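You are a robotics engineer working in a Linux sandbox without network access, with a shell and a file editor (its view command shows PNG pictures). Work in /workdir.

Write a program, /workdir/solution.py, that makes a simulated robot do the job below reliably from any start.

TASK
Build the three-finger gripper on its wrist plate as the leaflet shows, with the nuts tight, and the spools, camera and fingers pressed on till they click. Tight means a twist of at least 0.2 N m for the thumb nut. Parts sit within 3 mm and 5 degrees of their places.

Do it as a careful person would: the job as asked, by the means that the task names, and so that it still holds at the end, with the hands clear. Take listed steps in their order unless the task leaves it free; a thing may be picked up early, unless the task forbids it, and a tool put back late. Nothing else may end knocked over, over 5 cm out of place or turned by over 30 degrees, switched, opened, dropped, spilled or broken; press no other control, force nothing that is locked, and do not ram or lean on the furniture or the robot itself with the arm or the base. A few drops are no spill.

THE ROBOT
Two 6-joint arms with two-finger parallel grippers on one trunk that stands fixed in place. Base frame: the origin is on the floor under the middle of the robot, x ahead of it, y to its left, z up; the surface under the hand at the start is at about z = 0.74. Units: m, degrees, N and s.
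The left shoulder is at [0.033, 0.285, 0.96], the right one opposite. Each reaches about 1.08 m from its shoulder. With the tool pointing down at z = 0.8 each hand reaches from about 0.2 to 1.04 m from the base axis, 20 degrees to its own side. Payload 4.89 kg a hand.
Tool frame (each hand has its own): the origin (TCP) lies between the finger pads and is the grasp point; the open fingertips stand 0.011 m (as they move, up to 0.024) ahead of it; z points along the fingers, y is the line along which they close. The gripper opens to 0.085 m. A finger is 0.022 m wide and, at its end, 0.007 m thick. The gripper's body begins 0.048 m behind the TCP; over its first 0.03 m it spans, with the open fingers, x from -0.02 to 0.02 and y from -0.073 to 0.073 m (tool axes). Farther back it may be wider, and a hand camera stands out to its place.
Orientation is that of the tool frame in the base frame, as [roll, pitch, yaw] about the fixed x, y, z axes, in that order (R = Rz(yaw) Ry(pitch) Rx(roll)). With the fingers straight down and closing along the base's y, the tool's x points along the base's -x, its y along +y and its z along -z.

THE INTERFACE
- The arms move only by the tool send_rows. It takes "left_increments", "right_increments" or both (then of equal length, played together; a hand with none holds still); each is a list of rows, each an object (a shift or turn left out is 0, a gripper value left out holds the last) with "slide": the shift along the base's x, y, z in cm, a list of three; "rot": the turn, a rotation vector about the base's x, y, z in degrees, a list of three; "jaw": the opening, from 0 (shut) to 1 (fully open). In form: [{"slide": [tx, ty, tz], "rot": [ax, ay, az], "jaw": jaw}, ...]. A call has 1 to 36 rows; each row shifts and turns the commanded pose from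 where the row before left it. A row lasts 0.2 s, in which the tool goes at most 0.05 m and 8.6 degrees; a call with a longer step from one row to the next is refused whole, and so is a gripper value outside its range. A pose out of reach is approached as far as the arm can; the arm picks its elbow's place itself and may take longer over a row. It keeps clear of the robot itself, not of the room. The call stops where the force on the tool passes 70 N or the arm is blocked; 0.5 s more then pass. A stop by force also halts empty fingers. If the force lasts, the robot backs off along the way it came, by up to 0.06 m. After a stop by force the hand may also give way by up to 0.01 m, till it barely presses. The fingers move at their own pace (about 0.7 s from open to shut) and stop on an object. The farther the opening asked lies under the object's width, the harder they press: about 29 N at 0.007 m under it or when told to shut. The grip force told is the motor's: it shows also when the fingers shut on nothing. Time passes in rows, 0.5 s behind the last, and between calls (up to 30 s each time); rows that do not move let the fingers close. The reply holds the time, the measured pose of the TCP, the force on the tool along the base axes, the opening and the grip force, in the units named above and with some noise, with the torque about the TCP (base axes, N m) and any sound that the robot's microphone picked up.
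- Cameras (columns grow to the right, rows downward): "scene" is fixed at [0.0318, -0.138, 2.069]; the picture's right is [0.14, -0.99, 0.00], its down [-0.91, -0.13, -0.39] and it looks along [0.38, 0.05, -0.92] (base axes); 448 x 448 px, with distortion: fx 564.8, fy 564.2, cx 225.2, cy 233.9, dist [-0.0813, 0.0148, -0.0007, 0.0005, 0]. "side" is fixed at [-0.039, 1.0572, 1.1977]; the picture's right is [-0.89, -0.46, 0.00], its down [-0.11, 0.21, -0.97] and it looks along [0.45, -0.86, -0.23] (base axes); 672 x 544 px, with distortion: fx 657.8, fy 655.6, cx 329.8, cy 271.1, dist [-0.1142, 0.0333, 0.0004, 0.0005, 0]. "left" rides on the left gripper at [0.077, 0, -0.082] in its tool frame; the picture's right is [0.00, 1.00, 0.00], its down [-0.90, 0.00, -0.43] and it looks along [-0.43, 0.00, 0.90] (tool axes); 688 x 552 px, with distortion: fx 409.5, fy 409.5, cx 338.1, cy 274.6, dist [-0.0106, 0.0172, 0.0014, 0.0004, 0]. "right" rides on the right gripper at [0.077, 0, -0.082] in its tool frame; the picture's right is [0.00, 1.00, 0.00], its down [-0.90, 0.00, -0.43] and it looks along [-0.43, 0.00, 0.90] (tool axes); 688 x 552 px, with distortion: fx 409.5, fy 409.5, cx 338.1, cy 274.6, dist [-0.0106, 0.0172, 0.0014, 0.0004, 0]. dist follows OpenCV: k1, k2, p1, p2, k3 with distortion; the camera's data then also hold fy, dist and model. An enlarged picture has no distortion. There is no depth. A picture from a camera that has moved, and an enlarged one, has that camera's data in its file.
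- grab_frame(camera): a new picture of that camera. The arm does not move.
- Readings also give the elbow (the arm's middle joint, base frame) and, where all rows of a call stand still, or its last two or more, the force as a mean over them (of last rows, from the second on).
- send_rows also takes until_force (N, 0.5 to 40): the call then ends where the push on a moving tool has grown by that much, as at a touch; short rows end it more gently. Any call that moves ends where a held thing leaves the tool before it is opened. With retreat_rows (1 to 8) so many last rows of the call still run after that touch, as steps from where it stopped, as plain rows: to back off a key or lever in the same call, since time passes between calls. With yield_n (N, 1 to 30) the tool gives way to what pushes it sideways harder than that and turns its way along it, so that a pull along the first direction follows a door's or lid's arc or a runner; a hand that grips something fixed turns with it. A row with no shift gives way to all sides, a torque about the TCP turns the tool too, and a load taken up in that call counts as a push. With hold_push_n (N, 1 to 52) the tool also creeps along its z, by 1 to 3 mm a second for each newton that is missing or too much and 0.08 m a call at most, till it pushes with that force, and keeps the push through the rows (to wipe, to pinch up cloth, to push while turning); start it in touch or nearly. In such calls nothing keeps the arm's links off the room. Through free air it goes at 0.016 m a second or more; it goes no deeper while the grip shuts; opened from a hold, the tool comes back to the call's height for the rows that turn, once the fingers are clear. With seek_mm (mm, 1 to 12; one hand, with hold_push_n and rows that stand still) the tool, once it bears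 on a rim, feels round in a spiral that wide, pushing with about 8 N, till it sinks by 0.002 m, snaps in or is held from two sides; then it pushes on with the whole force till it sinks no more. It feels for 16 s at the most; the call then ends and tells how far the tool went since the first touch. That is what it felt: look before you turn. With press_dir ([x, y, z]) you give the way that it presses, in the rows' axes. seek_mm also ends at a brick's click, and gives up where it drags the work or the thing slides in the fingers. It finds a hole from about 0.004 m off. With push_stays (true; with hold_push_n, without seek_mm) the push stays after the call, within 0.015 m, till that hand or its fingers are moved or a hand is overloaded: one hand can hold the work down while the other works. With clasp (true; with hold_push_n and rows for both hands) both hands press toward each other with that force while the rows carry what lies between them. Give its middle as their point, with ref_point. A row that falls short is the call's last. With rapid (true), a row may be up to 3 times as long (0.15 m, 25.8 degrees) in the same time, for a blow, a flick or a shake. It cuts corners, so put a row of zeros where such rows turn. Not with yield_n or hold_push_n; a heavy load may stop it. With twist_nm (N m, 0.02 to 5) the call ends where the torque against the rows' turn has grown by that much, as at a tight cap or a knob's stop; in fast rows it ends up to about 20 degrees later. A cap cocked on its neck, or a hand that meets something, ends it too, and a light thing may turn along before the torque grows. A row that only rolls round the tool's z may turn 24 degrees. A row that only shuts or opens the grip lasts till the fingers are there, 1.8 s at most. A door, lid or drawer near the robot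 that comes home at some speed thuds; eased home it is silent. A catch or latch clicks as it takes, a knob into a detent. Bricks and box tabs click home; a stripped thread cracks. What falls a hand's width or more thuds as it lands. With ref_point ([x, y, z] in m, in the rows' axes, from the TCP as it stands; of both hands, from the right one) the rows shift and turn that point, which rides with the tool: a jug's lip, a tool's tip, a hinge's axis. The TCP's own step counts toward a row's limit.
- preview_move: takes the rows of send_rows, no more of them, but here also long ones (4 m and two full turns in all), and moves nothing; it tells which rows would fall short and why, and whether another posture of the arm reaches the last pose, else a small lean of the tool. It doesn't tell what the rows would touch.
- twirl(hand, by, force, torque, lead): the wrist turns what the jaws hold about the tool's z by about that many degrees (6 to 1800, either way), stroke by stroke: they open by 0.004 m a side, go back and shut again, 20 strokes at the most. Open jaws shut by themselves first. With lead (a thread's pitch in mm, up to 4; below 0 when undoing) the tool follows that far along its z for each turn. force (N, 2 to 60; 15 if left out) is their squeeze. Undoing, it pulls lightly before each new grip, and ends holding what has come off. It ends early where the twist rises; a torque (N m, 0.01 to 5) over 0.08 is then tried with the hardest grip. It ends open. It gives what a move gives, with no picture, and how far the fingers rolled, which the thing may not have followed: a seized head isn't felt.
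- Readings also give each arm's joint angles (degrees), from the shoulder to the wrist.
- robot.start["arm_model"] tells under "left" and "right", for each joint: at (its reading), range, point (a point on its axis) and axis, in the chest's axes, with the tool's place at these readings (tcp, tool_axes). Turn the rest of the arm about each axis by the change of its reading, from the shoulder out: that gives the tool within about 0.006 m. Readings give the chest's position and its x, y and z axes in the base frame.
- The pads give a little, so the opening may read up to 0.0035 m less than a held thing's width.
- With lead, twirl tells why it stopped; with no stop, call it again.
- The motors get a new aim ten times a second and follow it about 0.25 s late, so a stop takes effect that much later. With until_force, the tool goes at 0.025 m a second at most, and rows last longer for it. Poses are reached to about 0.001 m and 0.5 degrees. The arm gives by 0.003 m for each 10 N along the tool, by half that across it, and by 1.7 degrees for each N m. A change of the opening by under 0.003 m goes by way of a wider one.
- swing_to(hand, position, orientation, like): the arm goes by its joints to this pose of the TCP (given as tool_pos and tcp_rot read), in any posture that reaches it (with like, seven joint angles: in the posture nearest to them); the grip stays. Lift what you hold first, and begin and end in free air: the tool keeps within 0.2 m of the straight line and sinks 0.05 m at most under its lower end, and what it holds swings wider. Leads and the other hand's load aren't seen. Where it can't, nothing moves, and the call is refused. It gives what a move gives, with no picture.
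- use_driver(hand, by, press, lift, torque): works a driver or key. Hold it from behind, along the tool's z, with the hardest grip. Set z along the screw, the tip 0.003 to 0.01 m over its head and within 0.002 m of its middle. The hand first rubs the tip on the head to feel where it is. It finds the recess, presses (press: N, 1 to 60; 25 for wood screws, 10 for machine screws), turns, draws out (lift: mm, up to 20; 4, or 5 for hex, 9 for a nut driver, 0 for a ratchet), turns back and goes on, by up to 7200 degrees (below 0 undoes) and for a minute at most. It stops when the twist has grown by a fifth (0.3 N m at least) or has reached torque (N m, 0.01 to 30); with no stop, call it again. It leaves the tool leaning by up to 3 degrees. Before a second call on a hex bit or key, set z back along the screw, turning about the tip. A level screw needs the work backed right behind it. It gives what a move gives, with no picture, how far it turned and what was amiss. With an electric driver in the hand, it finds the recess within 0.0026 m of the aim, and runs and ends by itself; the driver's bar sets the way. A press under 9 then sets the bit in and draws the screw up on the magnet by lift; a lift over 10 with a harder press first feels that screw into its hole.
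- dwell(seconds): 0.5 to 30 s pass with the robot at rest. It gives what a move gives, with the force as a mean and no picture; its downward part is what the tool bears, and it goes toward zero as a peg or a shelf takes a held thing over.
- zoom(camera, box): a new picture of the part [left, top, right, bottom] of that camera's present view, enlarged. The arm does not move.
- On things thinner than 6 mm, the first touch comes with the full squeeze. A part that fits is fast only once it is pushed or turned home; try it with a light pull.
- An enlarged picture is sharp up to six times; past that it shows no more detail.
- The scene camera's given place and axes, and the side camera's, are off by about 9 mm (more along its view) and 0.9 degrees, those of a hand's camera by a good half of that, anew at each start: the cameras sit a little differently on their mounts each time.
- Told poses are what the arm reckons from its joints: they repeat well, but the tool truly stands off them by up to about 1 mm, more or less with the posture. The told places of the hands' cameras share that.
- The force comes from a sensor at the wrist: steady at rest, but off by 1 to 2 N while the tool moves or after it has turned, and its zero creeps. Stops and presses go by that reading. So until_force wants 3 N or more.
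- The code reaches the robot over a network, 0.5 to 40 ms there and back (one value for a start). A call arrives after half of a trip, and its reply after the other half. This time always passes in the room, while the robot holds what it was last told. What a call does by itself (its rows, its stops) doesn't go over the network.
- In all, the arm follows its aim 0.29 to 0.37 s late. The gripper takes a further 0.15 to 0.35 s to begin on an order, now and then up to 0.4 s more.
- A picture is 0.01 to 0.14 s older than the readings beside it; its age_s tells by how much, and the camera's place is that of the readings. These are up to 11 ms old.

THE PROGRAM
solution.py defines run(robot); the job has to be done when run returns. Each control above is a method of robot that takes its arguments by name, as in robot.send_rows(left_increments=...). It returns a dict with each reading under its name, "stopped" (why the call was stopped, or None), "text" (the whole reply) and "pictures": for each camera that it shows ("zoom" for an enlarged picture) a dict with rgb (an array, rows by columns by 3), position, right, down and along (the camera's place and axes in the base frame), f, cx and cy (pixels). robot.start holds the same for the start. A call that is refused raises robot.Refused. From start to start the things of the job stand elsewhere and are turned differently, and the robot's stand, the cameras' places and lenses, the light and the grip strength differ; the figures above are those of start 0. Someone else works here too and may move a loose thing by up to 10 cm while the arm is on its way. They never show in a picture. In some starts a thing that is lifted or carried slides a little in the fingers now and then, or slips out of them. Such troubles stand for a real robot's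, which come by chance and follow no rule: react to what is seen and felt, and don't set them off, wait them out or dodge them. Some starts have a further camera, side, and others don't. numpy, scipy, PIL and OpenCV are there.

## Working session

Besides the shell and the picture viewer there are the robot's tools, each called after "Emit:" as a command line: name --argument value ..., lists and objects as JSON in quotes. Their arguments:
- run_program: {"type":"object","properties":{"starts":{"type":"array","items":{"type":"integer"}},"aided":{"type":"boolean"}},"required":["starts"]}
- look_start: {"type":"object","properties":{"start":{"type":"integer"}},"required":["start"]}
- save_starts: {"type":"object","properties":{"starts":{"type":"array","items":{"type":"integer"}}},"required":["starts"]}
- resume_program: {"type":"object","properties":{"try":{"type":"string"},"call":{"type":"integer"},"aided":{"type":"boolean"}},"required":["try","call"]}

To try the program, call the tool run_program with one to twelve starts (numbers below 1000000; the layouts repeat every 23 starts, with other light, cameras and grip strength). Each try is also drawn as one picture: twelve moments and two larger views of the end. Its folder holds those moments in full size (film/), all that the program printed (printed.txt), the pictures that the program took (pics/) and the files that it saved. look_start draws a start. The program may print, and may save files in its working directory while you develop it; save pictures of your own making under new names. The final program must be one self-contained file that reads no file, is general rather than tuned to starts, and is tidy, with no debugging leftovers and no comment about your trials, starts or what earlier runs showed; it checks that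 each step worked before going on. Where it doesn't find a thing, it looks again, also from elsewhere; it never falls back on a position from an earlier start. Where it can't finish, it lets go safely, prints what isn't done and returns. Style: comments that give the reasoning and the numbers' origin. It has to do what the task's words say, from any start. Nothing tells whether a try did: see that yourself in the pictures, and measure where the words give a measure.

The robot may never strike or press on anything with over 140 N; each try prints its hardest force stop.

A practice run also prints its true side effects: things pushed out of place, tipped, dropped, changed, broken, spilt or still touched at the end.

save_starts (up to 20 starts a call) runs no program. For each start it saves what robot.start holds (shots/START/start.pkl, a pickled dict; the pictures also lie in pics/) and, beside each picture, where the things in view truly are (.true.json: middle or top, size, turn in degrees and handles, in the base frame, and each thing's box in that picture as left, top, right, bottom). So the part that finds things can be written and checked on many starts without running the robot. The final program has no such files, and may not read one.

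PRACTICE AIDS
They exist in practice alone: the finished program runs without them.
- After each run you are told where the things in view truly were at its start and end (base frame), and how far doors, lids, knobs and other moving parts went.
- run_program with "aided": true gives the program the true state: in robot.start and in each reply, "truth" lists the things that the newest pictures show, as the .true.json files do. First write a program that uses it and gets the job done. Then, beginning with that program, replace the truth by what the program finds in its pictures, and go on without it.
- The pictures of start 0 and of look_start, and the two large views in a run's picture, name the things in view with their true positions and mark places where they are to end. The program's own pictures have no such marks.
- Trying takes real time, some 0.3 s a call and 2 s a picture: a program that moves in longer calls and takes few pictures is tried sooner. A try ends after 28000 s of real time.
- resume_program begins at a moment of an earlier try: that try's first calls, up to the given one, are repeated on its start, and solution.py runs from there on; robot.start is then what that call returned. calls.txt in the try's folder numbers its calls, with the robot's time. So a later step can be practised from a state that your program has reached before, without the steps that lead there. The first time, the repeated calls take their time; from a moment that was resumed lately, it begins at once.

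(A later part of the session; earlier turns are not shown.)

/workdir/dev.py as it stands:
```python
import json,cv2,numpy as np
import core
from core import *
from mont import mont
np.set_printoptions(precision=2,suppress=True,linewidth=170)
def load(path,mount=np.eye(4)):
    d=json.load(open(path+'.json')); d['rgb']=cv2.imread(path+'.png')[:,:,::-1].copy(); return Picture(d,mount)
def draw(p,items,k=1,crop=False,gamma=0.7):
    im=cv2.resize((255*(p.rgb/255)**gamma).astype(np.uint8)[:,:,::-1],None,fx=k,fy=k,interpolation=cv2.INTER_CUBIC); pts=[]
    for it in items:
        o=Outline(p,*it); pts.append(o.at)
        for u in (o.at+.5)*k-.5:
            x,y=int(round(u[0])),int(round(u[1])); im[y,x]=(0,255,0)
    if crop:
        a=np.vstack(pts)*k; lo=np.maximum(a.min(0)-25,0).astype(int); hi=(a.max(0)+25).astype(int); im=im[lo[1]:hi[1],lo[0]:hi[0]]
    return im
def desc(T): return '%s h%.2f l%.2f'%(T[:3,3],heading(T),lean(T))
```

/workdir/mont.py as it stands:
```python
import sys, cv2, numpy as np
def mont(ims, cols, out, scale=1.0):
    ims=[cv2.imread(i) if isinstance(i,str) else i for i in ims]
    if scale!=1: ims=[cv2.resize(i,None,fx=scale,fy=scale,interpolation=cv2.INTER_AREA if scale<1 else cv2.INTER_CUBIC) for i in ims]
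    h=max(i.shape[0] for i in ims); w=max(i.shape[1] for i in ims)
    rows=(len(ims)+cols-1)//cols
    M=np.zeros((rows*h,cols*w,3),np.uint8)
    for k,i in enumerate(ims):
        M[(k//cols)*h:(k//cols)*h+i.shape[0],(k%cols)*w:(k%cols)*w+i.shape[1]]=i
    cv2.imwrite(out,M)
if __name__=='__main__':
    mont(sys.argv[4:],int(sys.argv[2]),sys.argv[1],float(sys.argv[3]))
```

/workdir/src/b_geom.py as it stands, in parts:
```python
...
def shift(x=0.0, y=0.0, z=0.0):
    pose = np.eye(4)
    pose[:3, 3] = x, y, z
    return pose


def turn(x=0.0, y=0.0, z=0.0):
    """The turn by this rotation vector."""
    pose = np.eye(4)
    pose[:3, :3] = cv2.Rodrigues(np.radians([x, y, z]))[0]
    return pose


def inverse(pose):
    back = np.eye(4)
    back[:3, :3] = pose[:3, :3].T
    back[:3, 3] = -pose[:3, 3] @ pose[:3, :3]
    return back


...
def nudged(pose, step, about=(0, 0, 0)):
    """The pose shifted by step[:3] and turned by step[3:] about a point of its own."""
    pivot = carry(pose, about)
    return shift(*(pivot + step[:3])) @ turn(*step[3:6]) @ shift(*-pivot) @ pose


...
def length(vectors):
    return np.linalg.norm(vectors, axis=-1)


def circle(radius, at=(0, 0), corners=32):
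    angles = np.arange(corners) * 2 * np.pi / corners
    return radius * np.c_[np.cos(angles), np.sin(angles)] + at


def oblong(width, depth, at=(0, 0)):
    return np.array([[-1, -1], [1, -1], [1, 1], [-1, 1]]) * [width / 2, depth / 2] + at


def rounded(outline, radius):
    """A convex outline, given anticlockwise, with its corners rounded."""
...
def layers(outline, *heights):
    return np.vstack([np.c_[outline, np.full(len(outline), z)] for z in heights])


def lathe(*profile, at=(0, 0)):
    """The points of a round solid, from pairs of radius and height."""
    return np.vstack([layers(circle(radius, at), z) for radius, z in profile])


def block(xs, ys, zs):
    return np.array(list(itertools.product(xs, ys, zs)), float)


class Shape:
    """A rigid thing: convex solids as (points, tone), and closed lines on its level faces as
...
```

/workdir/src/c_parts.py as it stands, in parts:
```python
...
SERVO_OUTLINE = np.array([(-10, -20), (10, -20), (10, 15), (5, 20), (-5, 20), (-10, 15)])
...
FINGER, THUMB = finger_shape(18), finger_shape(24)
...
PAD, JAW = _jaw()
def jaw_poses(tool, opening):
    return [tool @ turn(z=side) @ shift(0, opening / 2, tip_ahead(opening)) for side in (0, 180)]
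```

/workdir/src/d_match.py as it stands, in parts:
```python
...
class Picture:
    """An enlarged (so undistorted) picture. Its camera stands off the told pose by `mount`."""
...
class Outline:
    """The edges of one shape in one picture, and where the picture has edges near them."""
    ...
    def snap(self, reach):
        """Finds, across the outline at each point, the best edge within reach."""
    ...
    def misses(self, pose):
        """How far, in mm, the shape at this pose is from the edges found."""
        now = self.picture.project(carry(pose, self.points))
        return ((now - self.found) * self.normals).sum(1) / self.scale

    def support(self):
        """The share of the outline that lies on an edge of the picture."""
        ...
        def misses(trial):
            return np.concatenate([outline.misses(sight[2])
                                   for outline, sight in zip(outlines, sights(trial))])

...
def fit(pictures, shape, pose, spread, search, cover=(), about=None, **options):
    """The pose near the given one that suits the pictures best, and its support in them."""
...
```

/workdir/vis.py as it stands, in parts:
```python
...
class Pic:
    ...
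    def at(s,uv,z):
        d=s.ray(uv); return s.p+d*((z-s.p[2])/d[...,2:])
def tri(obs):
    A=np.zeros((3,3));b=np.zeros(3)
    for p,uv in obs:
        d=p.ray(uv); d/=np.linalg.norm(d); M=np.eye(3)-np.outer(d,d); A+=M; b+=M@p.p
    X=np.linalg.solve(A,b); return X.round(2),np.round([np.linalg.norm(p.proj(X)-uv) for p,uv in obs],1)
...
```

View /workdir/tmp/a.png

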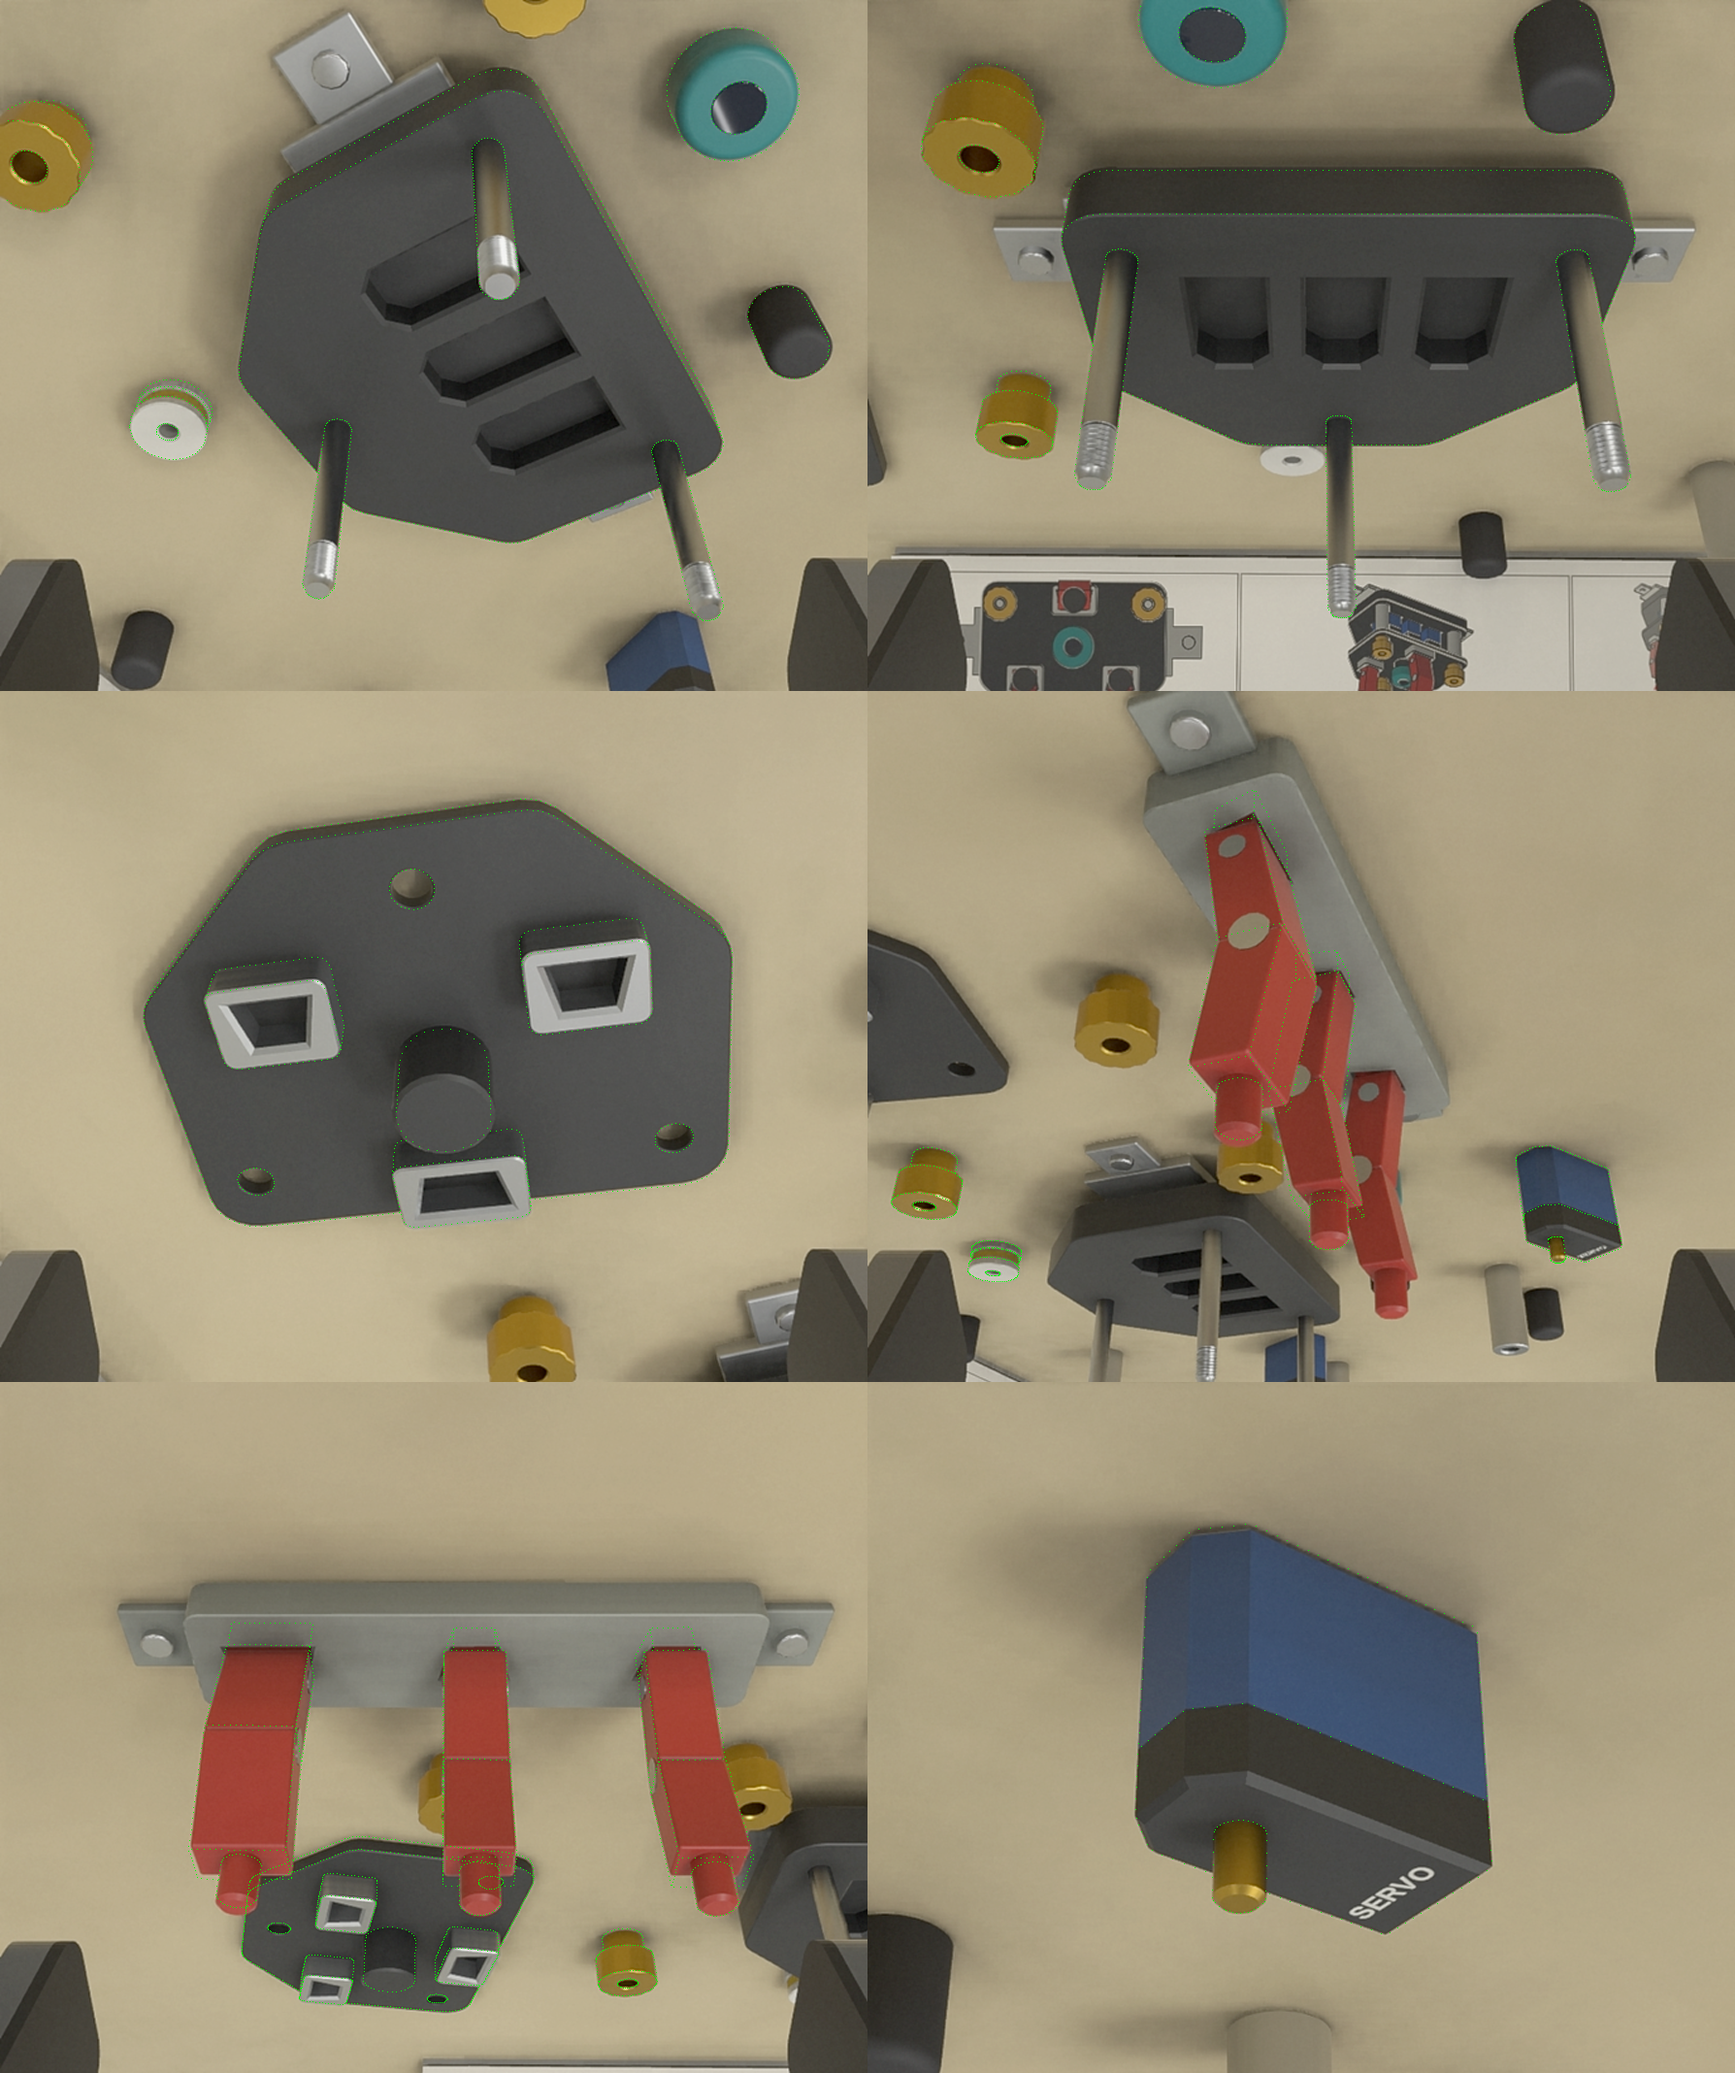

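```bash
cd /workdir; cat > pfit.py <<'E'
from dev import *
def pfit(name,make,par,views,poses,pspread,its=(1.5,1.2,0.8,0.6,0.5,0.5),cover=()):
    """make(**par)->(solids,marks); views: list of (pic, pose index)"""
    keys=list(par); v=np.array([par[k] for k in keys],float); poses=[p.copy() for p in poses]; v0=v.copy()
    def verts(v):
        so,ma=make(**dict(zip(keys,v))); return np.vstack([p for p,_ in so]+[p for p,_ in ma])
    for reach in its:
        so,ma=make(**dict(zip(keys,v))); S=Shape(so,ma,spacing=1.0); V=verts(v)
        dV=[(verts(v+0.01*(np.arange(len(v))==k))-V)/0.01 for k in range(len(v))]
        J=[];r=[];w=[]
        for pic,pi in views:
            T=poses[pi]; o=Outline(pic,S,T,cover)
            if len(o.at)<3: continue
            o.snap(reach)
            d=V[None]-o.points[:,None]; t=(d*o.tangents[:,None]).sum(2); on=length(d-t[...,None]*o.tangents[:,None])<1e-4
            ia=np.where(on&(t<0),t,-1e9).argmax(1); ib=np.where(on&(t>0),t,1e9).argmin(1); n=np.arange(len(ia))
            al=(-t[n,ia]/(t[n,ib]-t[n,ia]))[:,None]
            m=o.misses(T); P0=o.points; cols=[]
            for k in range(len(v)):
                o.points=P0+0.01*(dV[k][ia]*(1-al)+dV[k][ib]*al); cols.append((o.misses(T)-m)/0.01)
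            o.points=P0
            for j in range(len(poses)):
                for k in range(6): cols.append((o.misses(nudged(T,0.01*(np.arange(6)==k),S.middle))-m)/0.01*pspread[j][k] if j==pi else 0*m)
            J.append(np.array(cols).T); r.append(m); w.append(o.weights)
        J=np.vstack(J); r=np.concatenate(r); w=np.concatenate(w); s=np.zeros(J.shape[1])
        for _ in range(6):
            W=J.T*w/(1+((r+J@s)/(0.4*reach))**2); s=np.linalg.solve(W@J+0.3*np.eye(len(s)),-W@r)
        v+=s[:len(v)]
        for j in range(len(poses)): poses[j]=nudged(poses[j],s[len(v)+6*j:][:6]*pspread[j],S.middle)
    S=Shape(*make(**dict(zip(keys,v))))
    print(name,{k:round(float(x),2) for k,x in zip(keys,v)},'\n    ',[desc(p) for p in poses[:4]],np.array([Outline(p,S,poses[i],cover).support() for p,i in views[:12]]))
    return S,poses
E
cat > b4.py <<'E'
from pfit import *
import pickle
poses,cams=pickle.load(open('tmp/b3.pkl','rb'))
D='runs/003_start0/pics/'
P={k:load(D+'%03d_zoom'%k) for k in cams}
for k in P: P[k].pose=cams[k]
def V(*ks,i=0): return [(P[k],i) for k in ks]
XY=np.array([1,1,0,0,0,0]);XYH=np.array([1,1,0,0,0,1]);H=np.array([1,0,0,0,0,1]);ALL=np.ones(6)
for p in poses.values():
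    if p[2,3]<742: p[2,3]=740.1
def out(w,y0,y1,x2,y2,r): return rounded([(-w,y0),(w,y0),(w,y1),(x2,y2),(-x2,y2),(-w,y1)],r)
O=dict(w=70,y0=-45,y1=30,x2=30,y2=68,r=12)
def wrist(z0,z1,sx,sy,cy,sr,st,sc,sz,px,g,**o):
    return [(layers(out(**o),z0,z1),0)]+[(lathe((sr,z1),(sr,sz),(sc,st),at=at),0) for at in ((0,cy),(-sx,sy),(sx,sy))],[(layers(SERVO_OUTLINE*[1+g/10,1+g/20]+(x,0),z1),1) for x in(-px,0,px)]+[(layers(circle(sc*0.999,at),st),1) for at in ((0,cy),(-sx,sy),(sx,sy))]
pfit('wrist',wrist,dict(O,z0=14,z1=28,sx=56,sy=-28,cy=53,sr=4,st=90,sc=2.8,sz=88,px=31,g=1.5),V(4,8,11,15,18),[poses['wrist']],[XYH])
def palm(z1,br,bz,by,ty,fx,fy,tw,fw,sd,sz,hr,sx,**o):
    return [(layers(out(**o),0,z1),0),(lathe((br,z1),(br,bz),at=(0,by)),0)]+[(layers(rounded(oblong(w,sd,at),3),z1,sz),0) for at,w in (((0,ty),tw),((-fx,fy),fw),((fx,fy),fw))],[(layers(circle(hr,at),z1),1) for at in ((0,53),(-sx,-28),(sx,-28))]
pfit('palm',palm,dict(O,z1=6,br=11,bz=25.7,by=4,ty=-30,fx=36,fy=28,tw=34,fw=28,sd=22,sz=16,hr=5,sx=56),V(21,25,28,32),[poses['palm']],[XYH])
def servo(zb,z1,sy,sr,st,a,b): return [(layers(SERVO_OUTLINE*[a/10,b/20],0,zb),0),(np.vstack([layers(SERVO_OUTLINE*[a/10,b/20],zb,z1-1),layers(SERVO_OUTLINE*[.92,.96],z1)]),0),(lathe((sr,z1),(sr,st-.8),(sr-.8,st),at=(0,sy)),0)],[]
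pfit('servo',servo,dict(zb=26,z1=36,sy=9,sr=3,st=45,a=10,b=20),V(51,54,56,58),[poses['servo']],[XYH])
pfit('nut',lambda r0,r1,z1,z2,h:([(lathe((r0,0),(r0,z1)),0),(lathe((r1,z1),(r1,z2)),0)],[(layers(circle(h),z2),1)]),dict(r0=9,r1=12.7,z1=10,z2=22,h=4.5),V(4,8,15,18,35)+V(8,11,15,18,38,42,i=1),[poses['nut'],poses['nut2']],[XY,XY])
pfit('cam',lambda r,z,c,h,zl:([(lathe((r,0),(r,z-c),(r-.3*c,z-.3*c),(r-c,z)),0)],[(layers(circle(h),max(zl,z)),1)]),dict(r=15.5,z=15,c=2,h=7,zl=15.3),V(4,11,15,18,56),[poses['cam']],[XY])
pfit('tip',lambda r,r1,z,c:([(lathe((r,0),(r1,z-c),(r1-.3*c,z-.3*c),(r1-c,z)),0)],[]),dict(r=9,r1=9,z=24,c=3),V(4,8,11,18),[poses['tip']],[XY])
pfit('spool',lambda r,r1,z0,z1,z2,z3,h:([(lathe((r,z0),(r,z1)),0),(lathe((r1,z1),(r1,z2)),0),(lathe((r,z2),(r,z3)),0)],[(layers(circle(h),12),1)]),dict(r=12,r1=11,z0=.3,z1=3.5,z2=8.5,z3=11.7,h=3.5),V(8,11,15,42),[poses['spool']],[XY])
import glob
Z=sorted(glob.glob('runs/005_start0/pics/*zoom.json'))
L=[load(z[:-5]) for z in Z[4:6]]
def fin(w,d0,d1,d2,y0,y1,y2,z1,z2,pr,py,pz,fw=None,fd=6,z0=10):
    fw=w if fw is None else fw
    foot=np.array([(3-fw/2,-fd),(fw/2-3,-fd),(fw/2,fd),(-fw/2,fd)])
    a,b,c=(layers(oblong(w,d,(0,y)),z) for d,y,z in ((d0,y0,z0),(d1,y1,z1),(d2,y2,z2)))
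    return [(layers(foot,0,z0),0),(np.vstack([a,b]),0),(np.vstack([b,c]),0),(lathe((pr,z2),(pr,pz-1),(pr-1,pz),at=(0,py)),0)],[]
F=dict(w=18,d0=14,d1=16,d2=14,y0=0,y1=6,y2=0,z1=46,z2=78,pr=5,py=0,pz=90)
rack=Shape([(block((-20,20),(-100,100),(0,14.5)),0)])
cov=[(rack,shift(487,-231,740))]
Fs=Shape(*fin(**F))
for n,y,h,w in (('f1',-231.3,-90,18),('f2',-171.3,-90,18),('th',-291.3,90,24)):
    oth=[(Fs if y2>-290 else THUMB,shift(487.7,y2,744.1)@turn(z=-90 if y2>-290 else 90)) for y2 in(-231.3,-171.3,-291.3) if y2!=y]
    pfit(n,fin,dict(F,w=w),V(35,38,42,45,49),[shift(487.7,y,744.1)@turn(z=h)],[np.array([0,1,0,0,0,1])],cover=cov+oth)
Ts=[]
for p,h in zip(L,(0,-90)):
    p.jaws=[]
    T,s=fit([p],Fs,shift(480,-80,1020-90)@turn(z=h),[5,5,5,1,1,1],10); Ts.append(T)
    p.jaws=[(Shape([(block((-30,30),(-30,30),(63,120)),0)]),T)]
pfit('side',lambda **k:fin(w=18,z2=78,pr=5,py=0,pz=90,y2=0,**k),dict(d0=14,d1=16,d2=14,y0=0,y1=6,z1=46,fw=18,fd=6,z0=10),[(L[0],0),(L[1],1)],Ts,[ALL,ALL*[1,.05,1,1,1,1]])
pfit('rack',lambda a,b,z:([(layers(rounded(oblong(a,b),5),0,z),0)],[]),dict(a=36,b=160,z=14),V(35,38,42,45,49),[shift(487.7,-231.3,740.1)],[XYH],its=(4,3,2,1,.6))
E
python3 b4.py
```

```text
wrist {'w': 69.95, 'y0': -45.13, 'y1': 29.91, 'x2': 30.01, 'y2': 67.84, 'r': 11.96, 'z0': 12.97, 'z1': 28.34, 'sx': 56.05, 'sy': -28.16, 'cy': 53.02, 'sr': 3.95, 'st': 89.88, 'sc': 3.0, 'sz': 87.03, 'px': 31.06, 'g': 1.57} 
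     ['[608.  -51.1 740.1] h-90.04 l0.00'] [0.88 0.87 0.85 0.87 0.84]
palm {'w': 70.02, 'y0': -44.98, 'y1': 29.9, 'x2': 30.03, 'y2': 67.85, 'r': 11.94, 'z1': 6.19, 'br': 11.92, 'bz': 25.57, 'by': 3.88, 'ty': -31.25, 'fx': 36.08, 'fy': 27.98, 'tw': 33.94, 'fw': 27.82, 'sd': 21.89, 'sz': 15.82, 'hr': 4.75, 'sx': 56.11} 
     ['[ 675.06 -260.08  740.1 ] h168.44 l0.00'] [0.8  0.76 0.85 0.86]
servo {'zb': 26.03, 'z1': 36.03, 'sy': 9.03, 'sr': 2.98, 'st': 45.16, 'a': 10.01, 'b': 20.07} 
     ['[441.51 -63.01 740.1 ] h-146.61 l0.00'] [0.96 0.98 0.95 0.98]
nut {'r0': 8.41, 'r1': 12.77, 'z1': 9.72, 'z2': 22.05, 'h': 4.39} 
     ['[ 550.99 -136.2   740.1 ] h-0.00 l0.00', '[ 684.41 -159.99  740.1 ] h-0.00 l0.00'] [0.75 0.78 0.89 0.89 0.64 0.85 0.85 0.89 0.82 0.9  0.85]
cam {'r': 15.34, 'z': 14.58, 'c': 1.53, 'h': 7.0, 'zl': 15.48} 
     ['[521.42 -80.67 740.1 ] h-0.00 l0.00'] [0.79 0.87 0.9  0.99 0.85]
tip {'r': 9.41, 'r1': 9.49, 'z': 23.61, 'c': 1.99} 
     ['[533.04  -4.81 740.1 ] h-0.00 l0.00'] [1.   0.99 0.99 0.98]
spool {'r': 11.9, 'r1': 11.66, 'z0': -0.01, 'z1': 5.3, 'z2': 8.36, 'z3': 11.94, 'h': 3.13} 
     ['[716.87 -66.77 740.1 ] h-0.00 l0.00'] [0.74 0.72 0.78 0.82]
f1 {'w': 17.68, 'd0': 13.01, 'd1': 15.56, 'd2': 13.72, 'y0': -0.24, 'y1': 6.33, 'y2': -0.23, 'z1': 46.54, 'z2': 77.82, 'pr': 4.91, 'py': -0.25, 'pz': 91.3} 
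     ['[ 487.7  -231.25  744.1 ] h-90.11 l0.00'] [0.89 0.91 0.84 0.84 0.71]
f2 {'w': 17.57, 'd0': 12.97, 'd1': 15.51, 'd2': 13.79, 'y0': -0.35, 'y1': 6.49, 'y2': -0.11, 'z1': 45.35, 'z2': 77.8, 'pr': 4.93, 'py': -0.1, 'pz': 91.18} 
     ['[ 487.7  -173.06  744.1 ] h-89.43 l0.00'] [0.79 0.84 0.77 0.85 0.8 ]
th {'w': 23.43, 'd0': 13.64, 'd1': 15.45, 'd2': 13.89, 'y0': -0.0, 'y1': 6.88, 'y2': 0.45, 'z1': 45.63, 'z2': 77.75, 'pr': 4.91, 'py': 0.33, 'pz': 91.37} 
     ['[ 487.7  -291.24  744.1 ] h89.71 l0.00'] [0.79 0.79 0.83 0.81 0.8 ]
side {'d0': 13.95, 'd1': 15.92, 'd2': 14.12, 'y0': 0.04, 'y1': 6.52, 'z1': 46.4, 'fw': 18.11, 'fd': 6.05, 'z0': 10.75} 
     ['[480.12 -88.9  931.  ] h0.03 l0.36', '[480.68 -89.04 931.07] h-89.78 l1.28'] [0.93 0.88]
rack {'a': 40.07, 'b': 166.52, 'z': 13.6} 
     ['[ 487.44 -231.24  740.1 ] h-0.04 l0.00'] [0.83 0.77 0.63 0.7  0.78]
```

```bash
cd /workdir; cat > b5.py <<'E'
from pfit import *
import glob
m0=shift(-0.16,-3.58,-7.26)@turn(-0.18,-0.38,0.08)
Z=sorted(glob.glob('runs/004_start0/pics/*zoom.json'))
tool=shift(549.5,-150.1,989.7); tool[:3,:3]=Rotation.from_euler('xyz',[180,0.1,179.9],degrees=True).as_matrix()
P=[load(z[:-5],m0) for z in Z[:6]]
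print((inverse(tool)@P[0].told).round(4).tolist())
import pickle
for i in range(4):
  s=pickle.load(open(f'shots/{i}/start.pkl','rb'))
  for h in ('left','right'):
    t=shift(*1000*np.array(s[h+'_tool_pos'])); t[:3,:3]=Rotation.from_euler('xyz',s[h+'_tcp_rot'],degrees=True).as_matrix()
    r=inverse(t)@Picture(s['pictures'][h],np.eye(4)).told; print(r[:3,3],np.degrees(np.arctan2(-r[0,2],r[2,2])).round(2),end=' ')
print()
def pad(a,r,t,y0,l):
    face = rounded(oblong(2*a, 60, (0, -30)), r); face[face[:,1]<-30]=[[np.sign(x)*a,-l] for x,_ in face[face[:,1]<-30]]; face=face[4:6].tolist()+face[10:].tolist()
    return [(np.vstack([np.insert(np.array(face), 1, y, axis=1) for y in (y0, t)]),0)],[]
ims=[]
for p,w in zip(P,(59.8,40.1,29.9,20.1)):
    J=jaw_poses(tool,w)
    S,T=pfit('pad',lambda **k:pad(y0=0,**k),dict(a=11,r=4,t=7.5,l=37.5),[(p,0),(p,1)],J,[np.array([1,1,1,0,0,0])]*2)
    print([(inverse(j)@t)[:3,3] for j,t in zip(J,T)])
    ims.append(draw(p,[(JAW,t) for t in J],1.2,gamma=0.5))
mont(ims[1::2],2,'tmp/a.png')
E
python3 b5.py
```

```text
[[-0.0003, -0.9027, -0.4303, 76.858], [1.0, 0.0, -0.0008, -0.4344], [0.0007, -0.4303, 0.9027, -81.0343], [0.0, 0.0, 0.0, 1.0]]
[ 77.1  -0.3 -81.5] 25.46 [ 77.06  -0.23 -81.03] 25.48 [ 77.     0.24 -81.3 ] 25.47 [ 77.3    0.43 -81.1 ] 25.47 [ 76.8   0.7 -81. ] 25.52 [ 77.24   0.5  -81.37] 25.54 [ 76.7   0.5 -81. ] 25.47 [ 77.46   0.36 -81.34] 25.44 
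pad {'a': 10.98, 'r': 4.73, 't': 6.61, 'l': 37.48} 
     ['[ 549.35 -120.52  970.39] h-0.10 l179.90', '[ 549.28 -180.71  970.4 ] h179.90 l179.90'] [0.82 0.86]
[array([ 0.24, -0.32,  0.15]), array([-0.2 ,  0.71,  0.14])]
pad {'a': 10.95, 'r': 4.5, 't': 6.63, 'l': 37.36} 
     ['[ 549.33 -130.51  966.91] h-0.10 l179.90', '[ 549.42 -170.77  966.8 ] h179.90 l179.90'] [0.86 0.87]
[array([ 0.25, -0.46,  0.11]), array([-0.08,  0.62,  0.22])]
pad {'a': 10.98, 'r': 4.53, 't': 6.61, 'l': 37.28} 
     ['[ 549.51 -135.47  965.72] h-0.10 l179.90', '[ 549.33 -165.74  965.93] h179.90 l179.90'] [0.86 0.86]
[array([ 0.05, -0.32,  0.23]), array([-0.18,  0.69,  0.02])]
pad {'a': 10.99, 'r': 4.36, 't': 6.61, 'l': 37.18} 
     ['[ 549.5  -140.49  965.24] h-0.10 l179.90', '[ 549.48 -160.76  965.27] h179.90 l179.90'] [0.85 0.86]
[array([ 0.06, -0.44,  0.13]), array([-0.04,  0.61,  0.09])]
```

View /workdir/tmp/a.png

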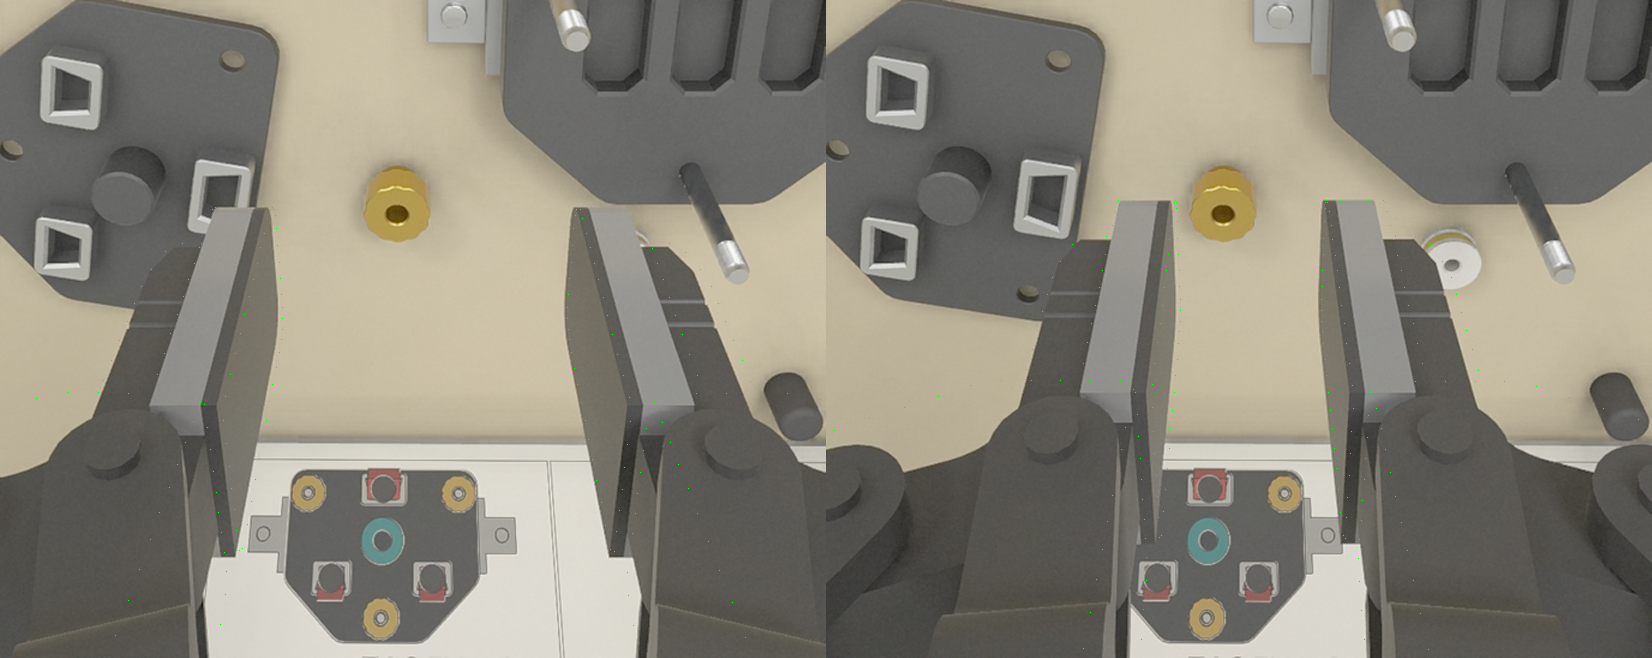

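```bash
cd /workdir; cat >> dev.py <<'E'
import pickle
def startpic(i,c):
    d=dict(pickle.load(open(f'/workdir/shots/{i}/start.pkl','rb'))['pictures'][c])
    K=np.array([[d['f'],0,d['cx']-.5],[0,d['fy'],d['cy']-.5],[0,0,1]]); K2=K.copy(); K2[1,1]=d['f']
    d['rgb']=cv2.undistort(np.array(d['rgb'],np.uint8),K,np.array(d['dist'],float),None,K2); return Picture(d,np.eye(4))
E
python3 - <<'E'
from dev import *
import vis
s=pickle.load(open('shots/0/start.pkl','rb'))['pictures']
def und(c,uv):
    d=s[c];K=np.array([[d['f'],0,d['cx']],[0,d['fy'],d['cy']],[0,0,1]]); return vis.Pic(d),cv2.undistortPoints(np.array([[uv]],float),K,np.array(d['dist'],float),P=K)[0,0]
print(vis.tri([und('scene',(156,19)),und('side',(78,222))]),vis.tri([und('scene',(328,41)),und('side',(211,197))]))
for uv in ((307,151),(155,131),(221,205)):
    p,u=und('scene',uv); print(p.at(u,740),p.at(u,768))
p,u=und('left',(324,378)); print(p.at(u,740)); p,u=und('left',(24,378)); print(p.at(u,740))
p,u=und('right',(418,310)); print(p.at(u,740));p,u=und('right',(406,427)); print(p.at(u,740));p,u=und('right',(300,441)); print(p.at(u,740))
print('beam',vis.tri([und('scene',(0,371)),und('side',(412,544))]))
E
```

```text
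(array([1002.74,  164.96, 1000.75]), array([6.4, 7.8])) (array([ 993.17, -256.19, 1001.38]), array([5.9, 5.5]))
[ 855.24 -247.02  740.  ] [ 837.89 -244.72  768.  ]
[859.82 175.4  740.  ] [842.37 168.8  768.  ]
[660.62 -38.48 740.  ] [647.37 -40.58 768.  ]
[828.7  171.23 740.  ]
[ 828.13 -250.32  740.  ]
[ 828.69 -247.79  740.  ]
[1018.86 -248.97  740.  ]
[1045.9  -399.12  740.  ]
beam (array([170.82, 429.18, 710.81]), array([3.6, 7.4]))
```

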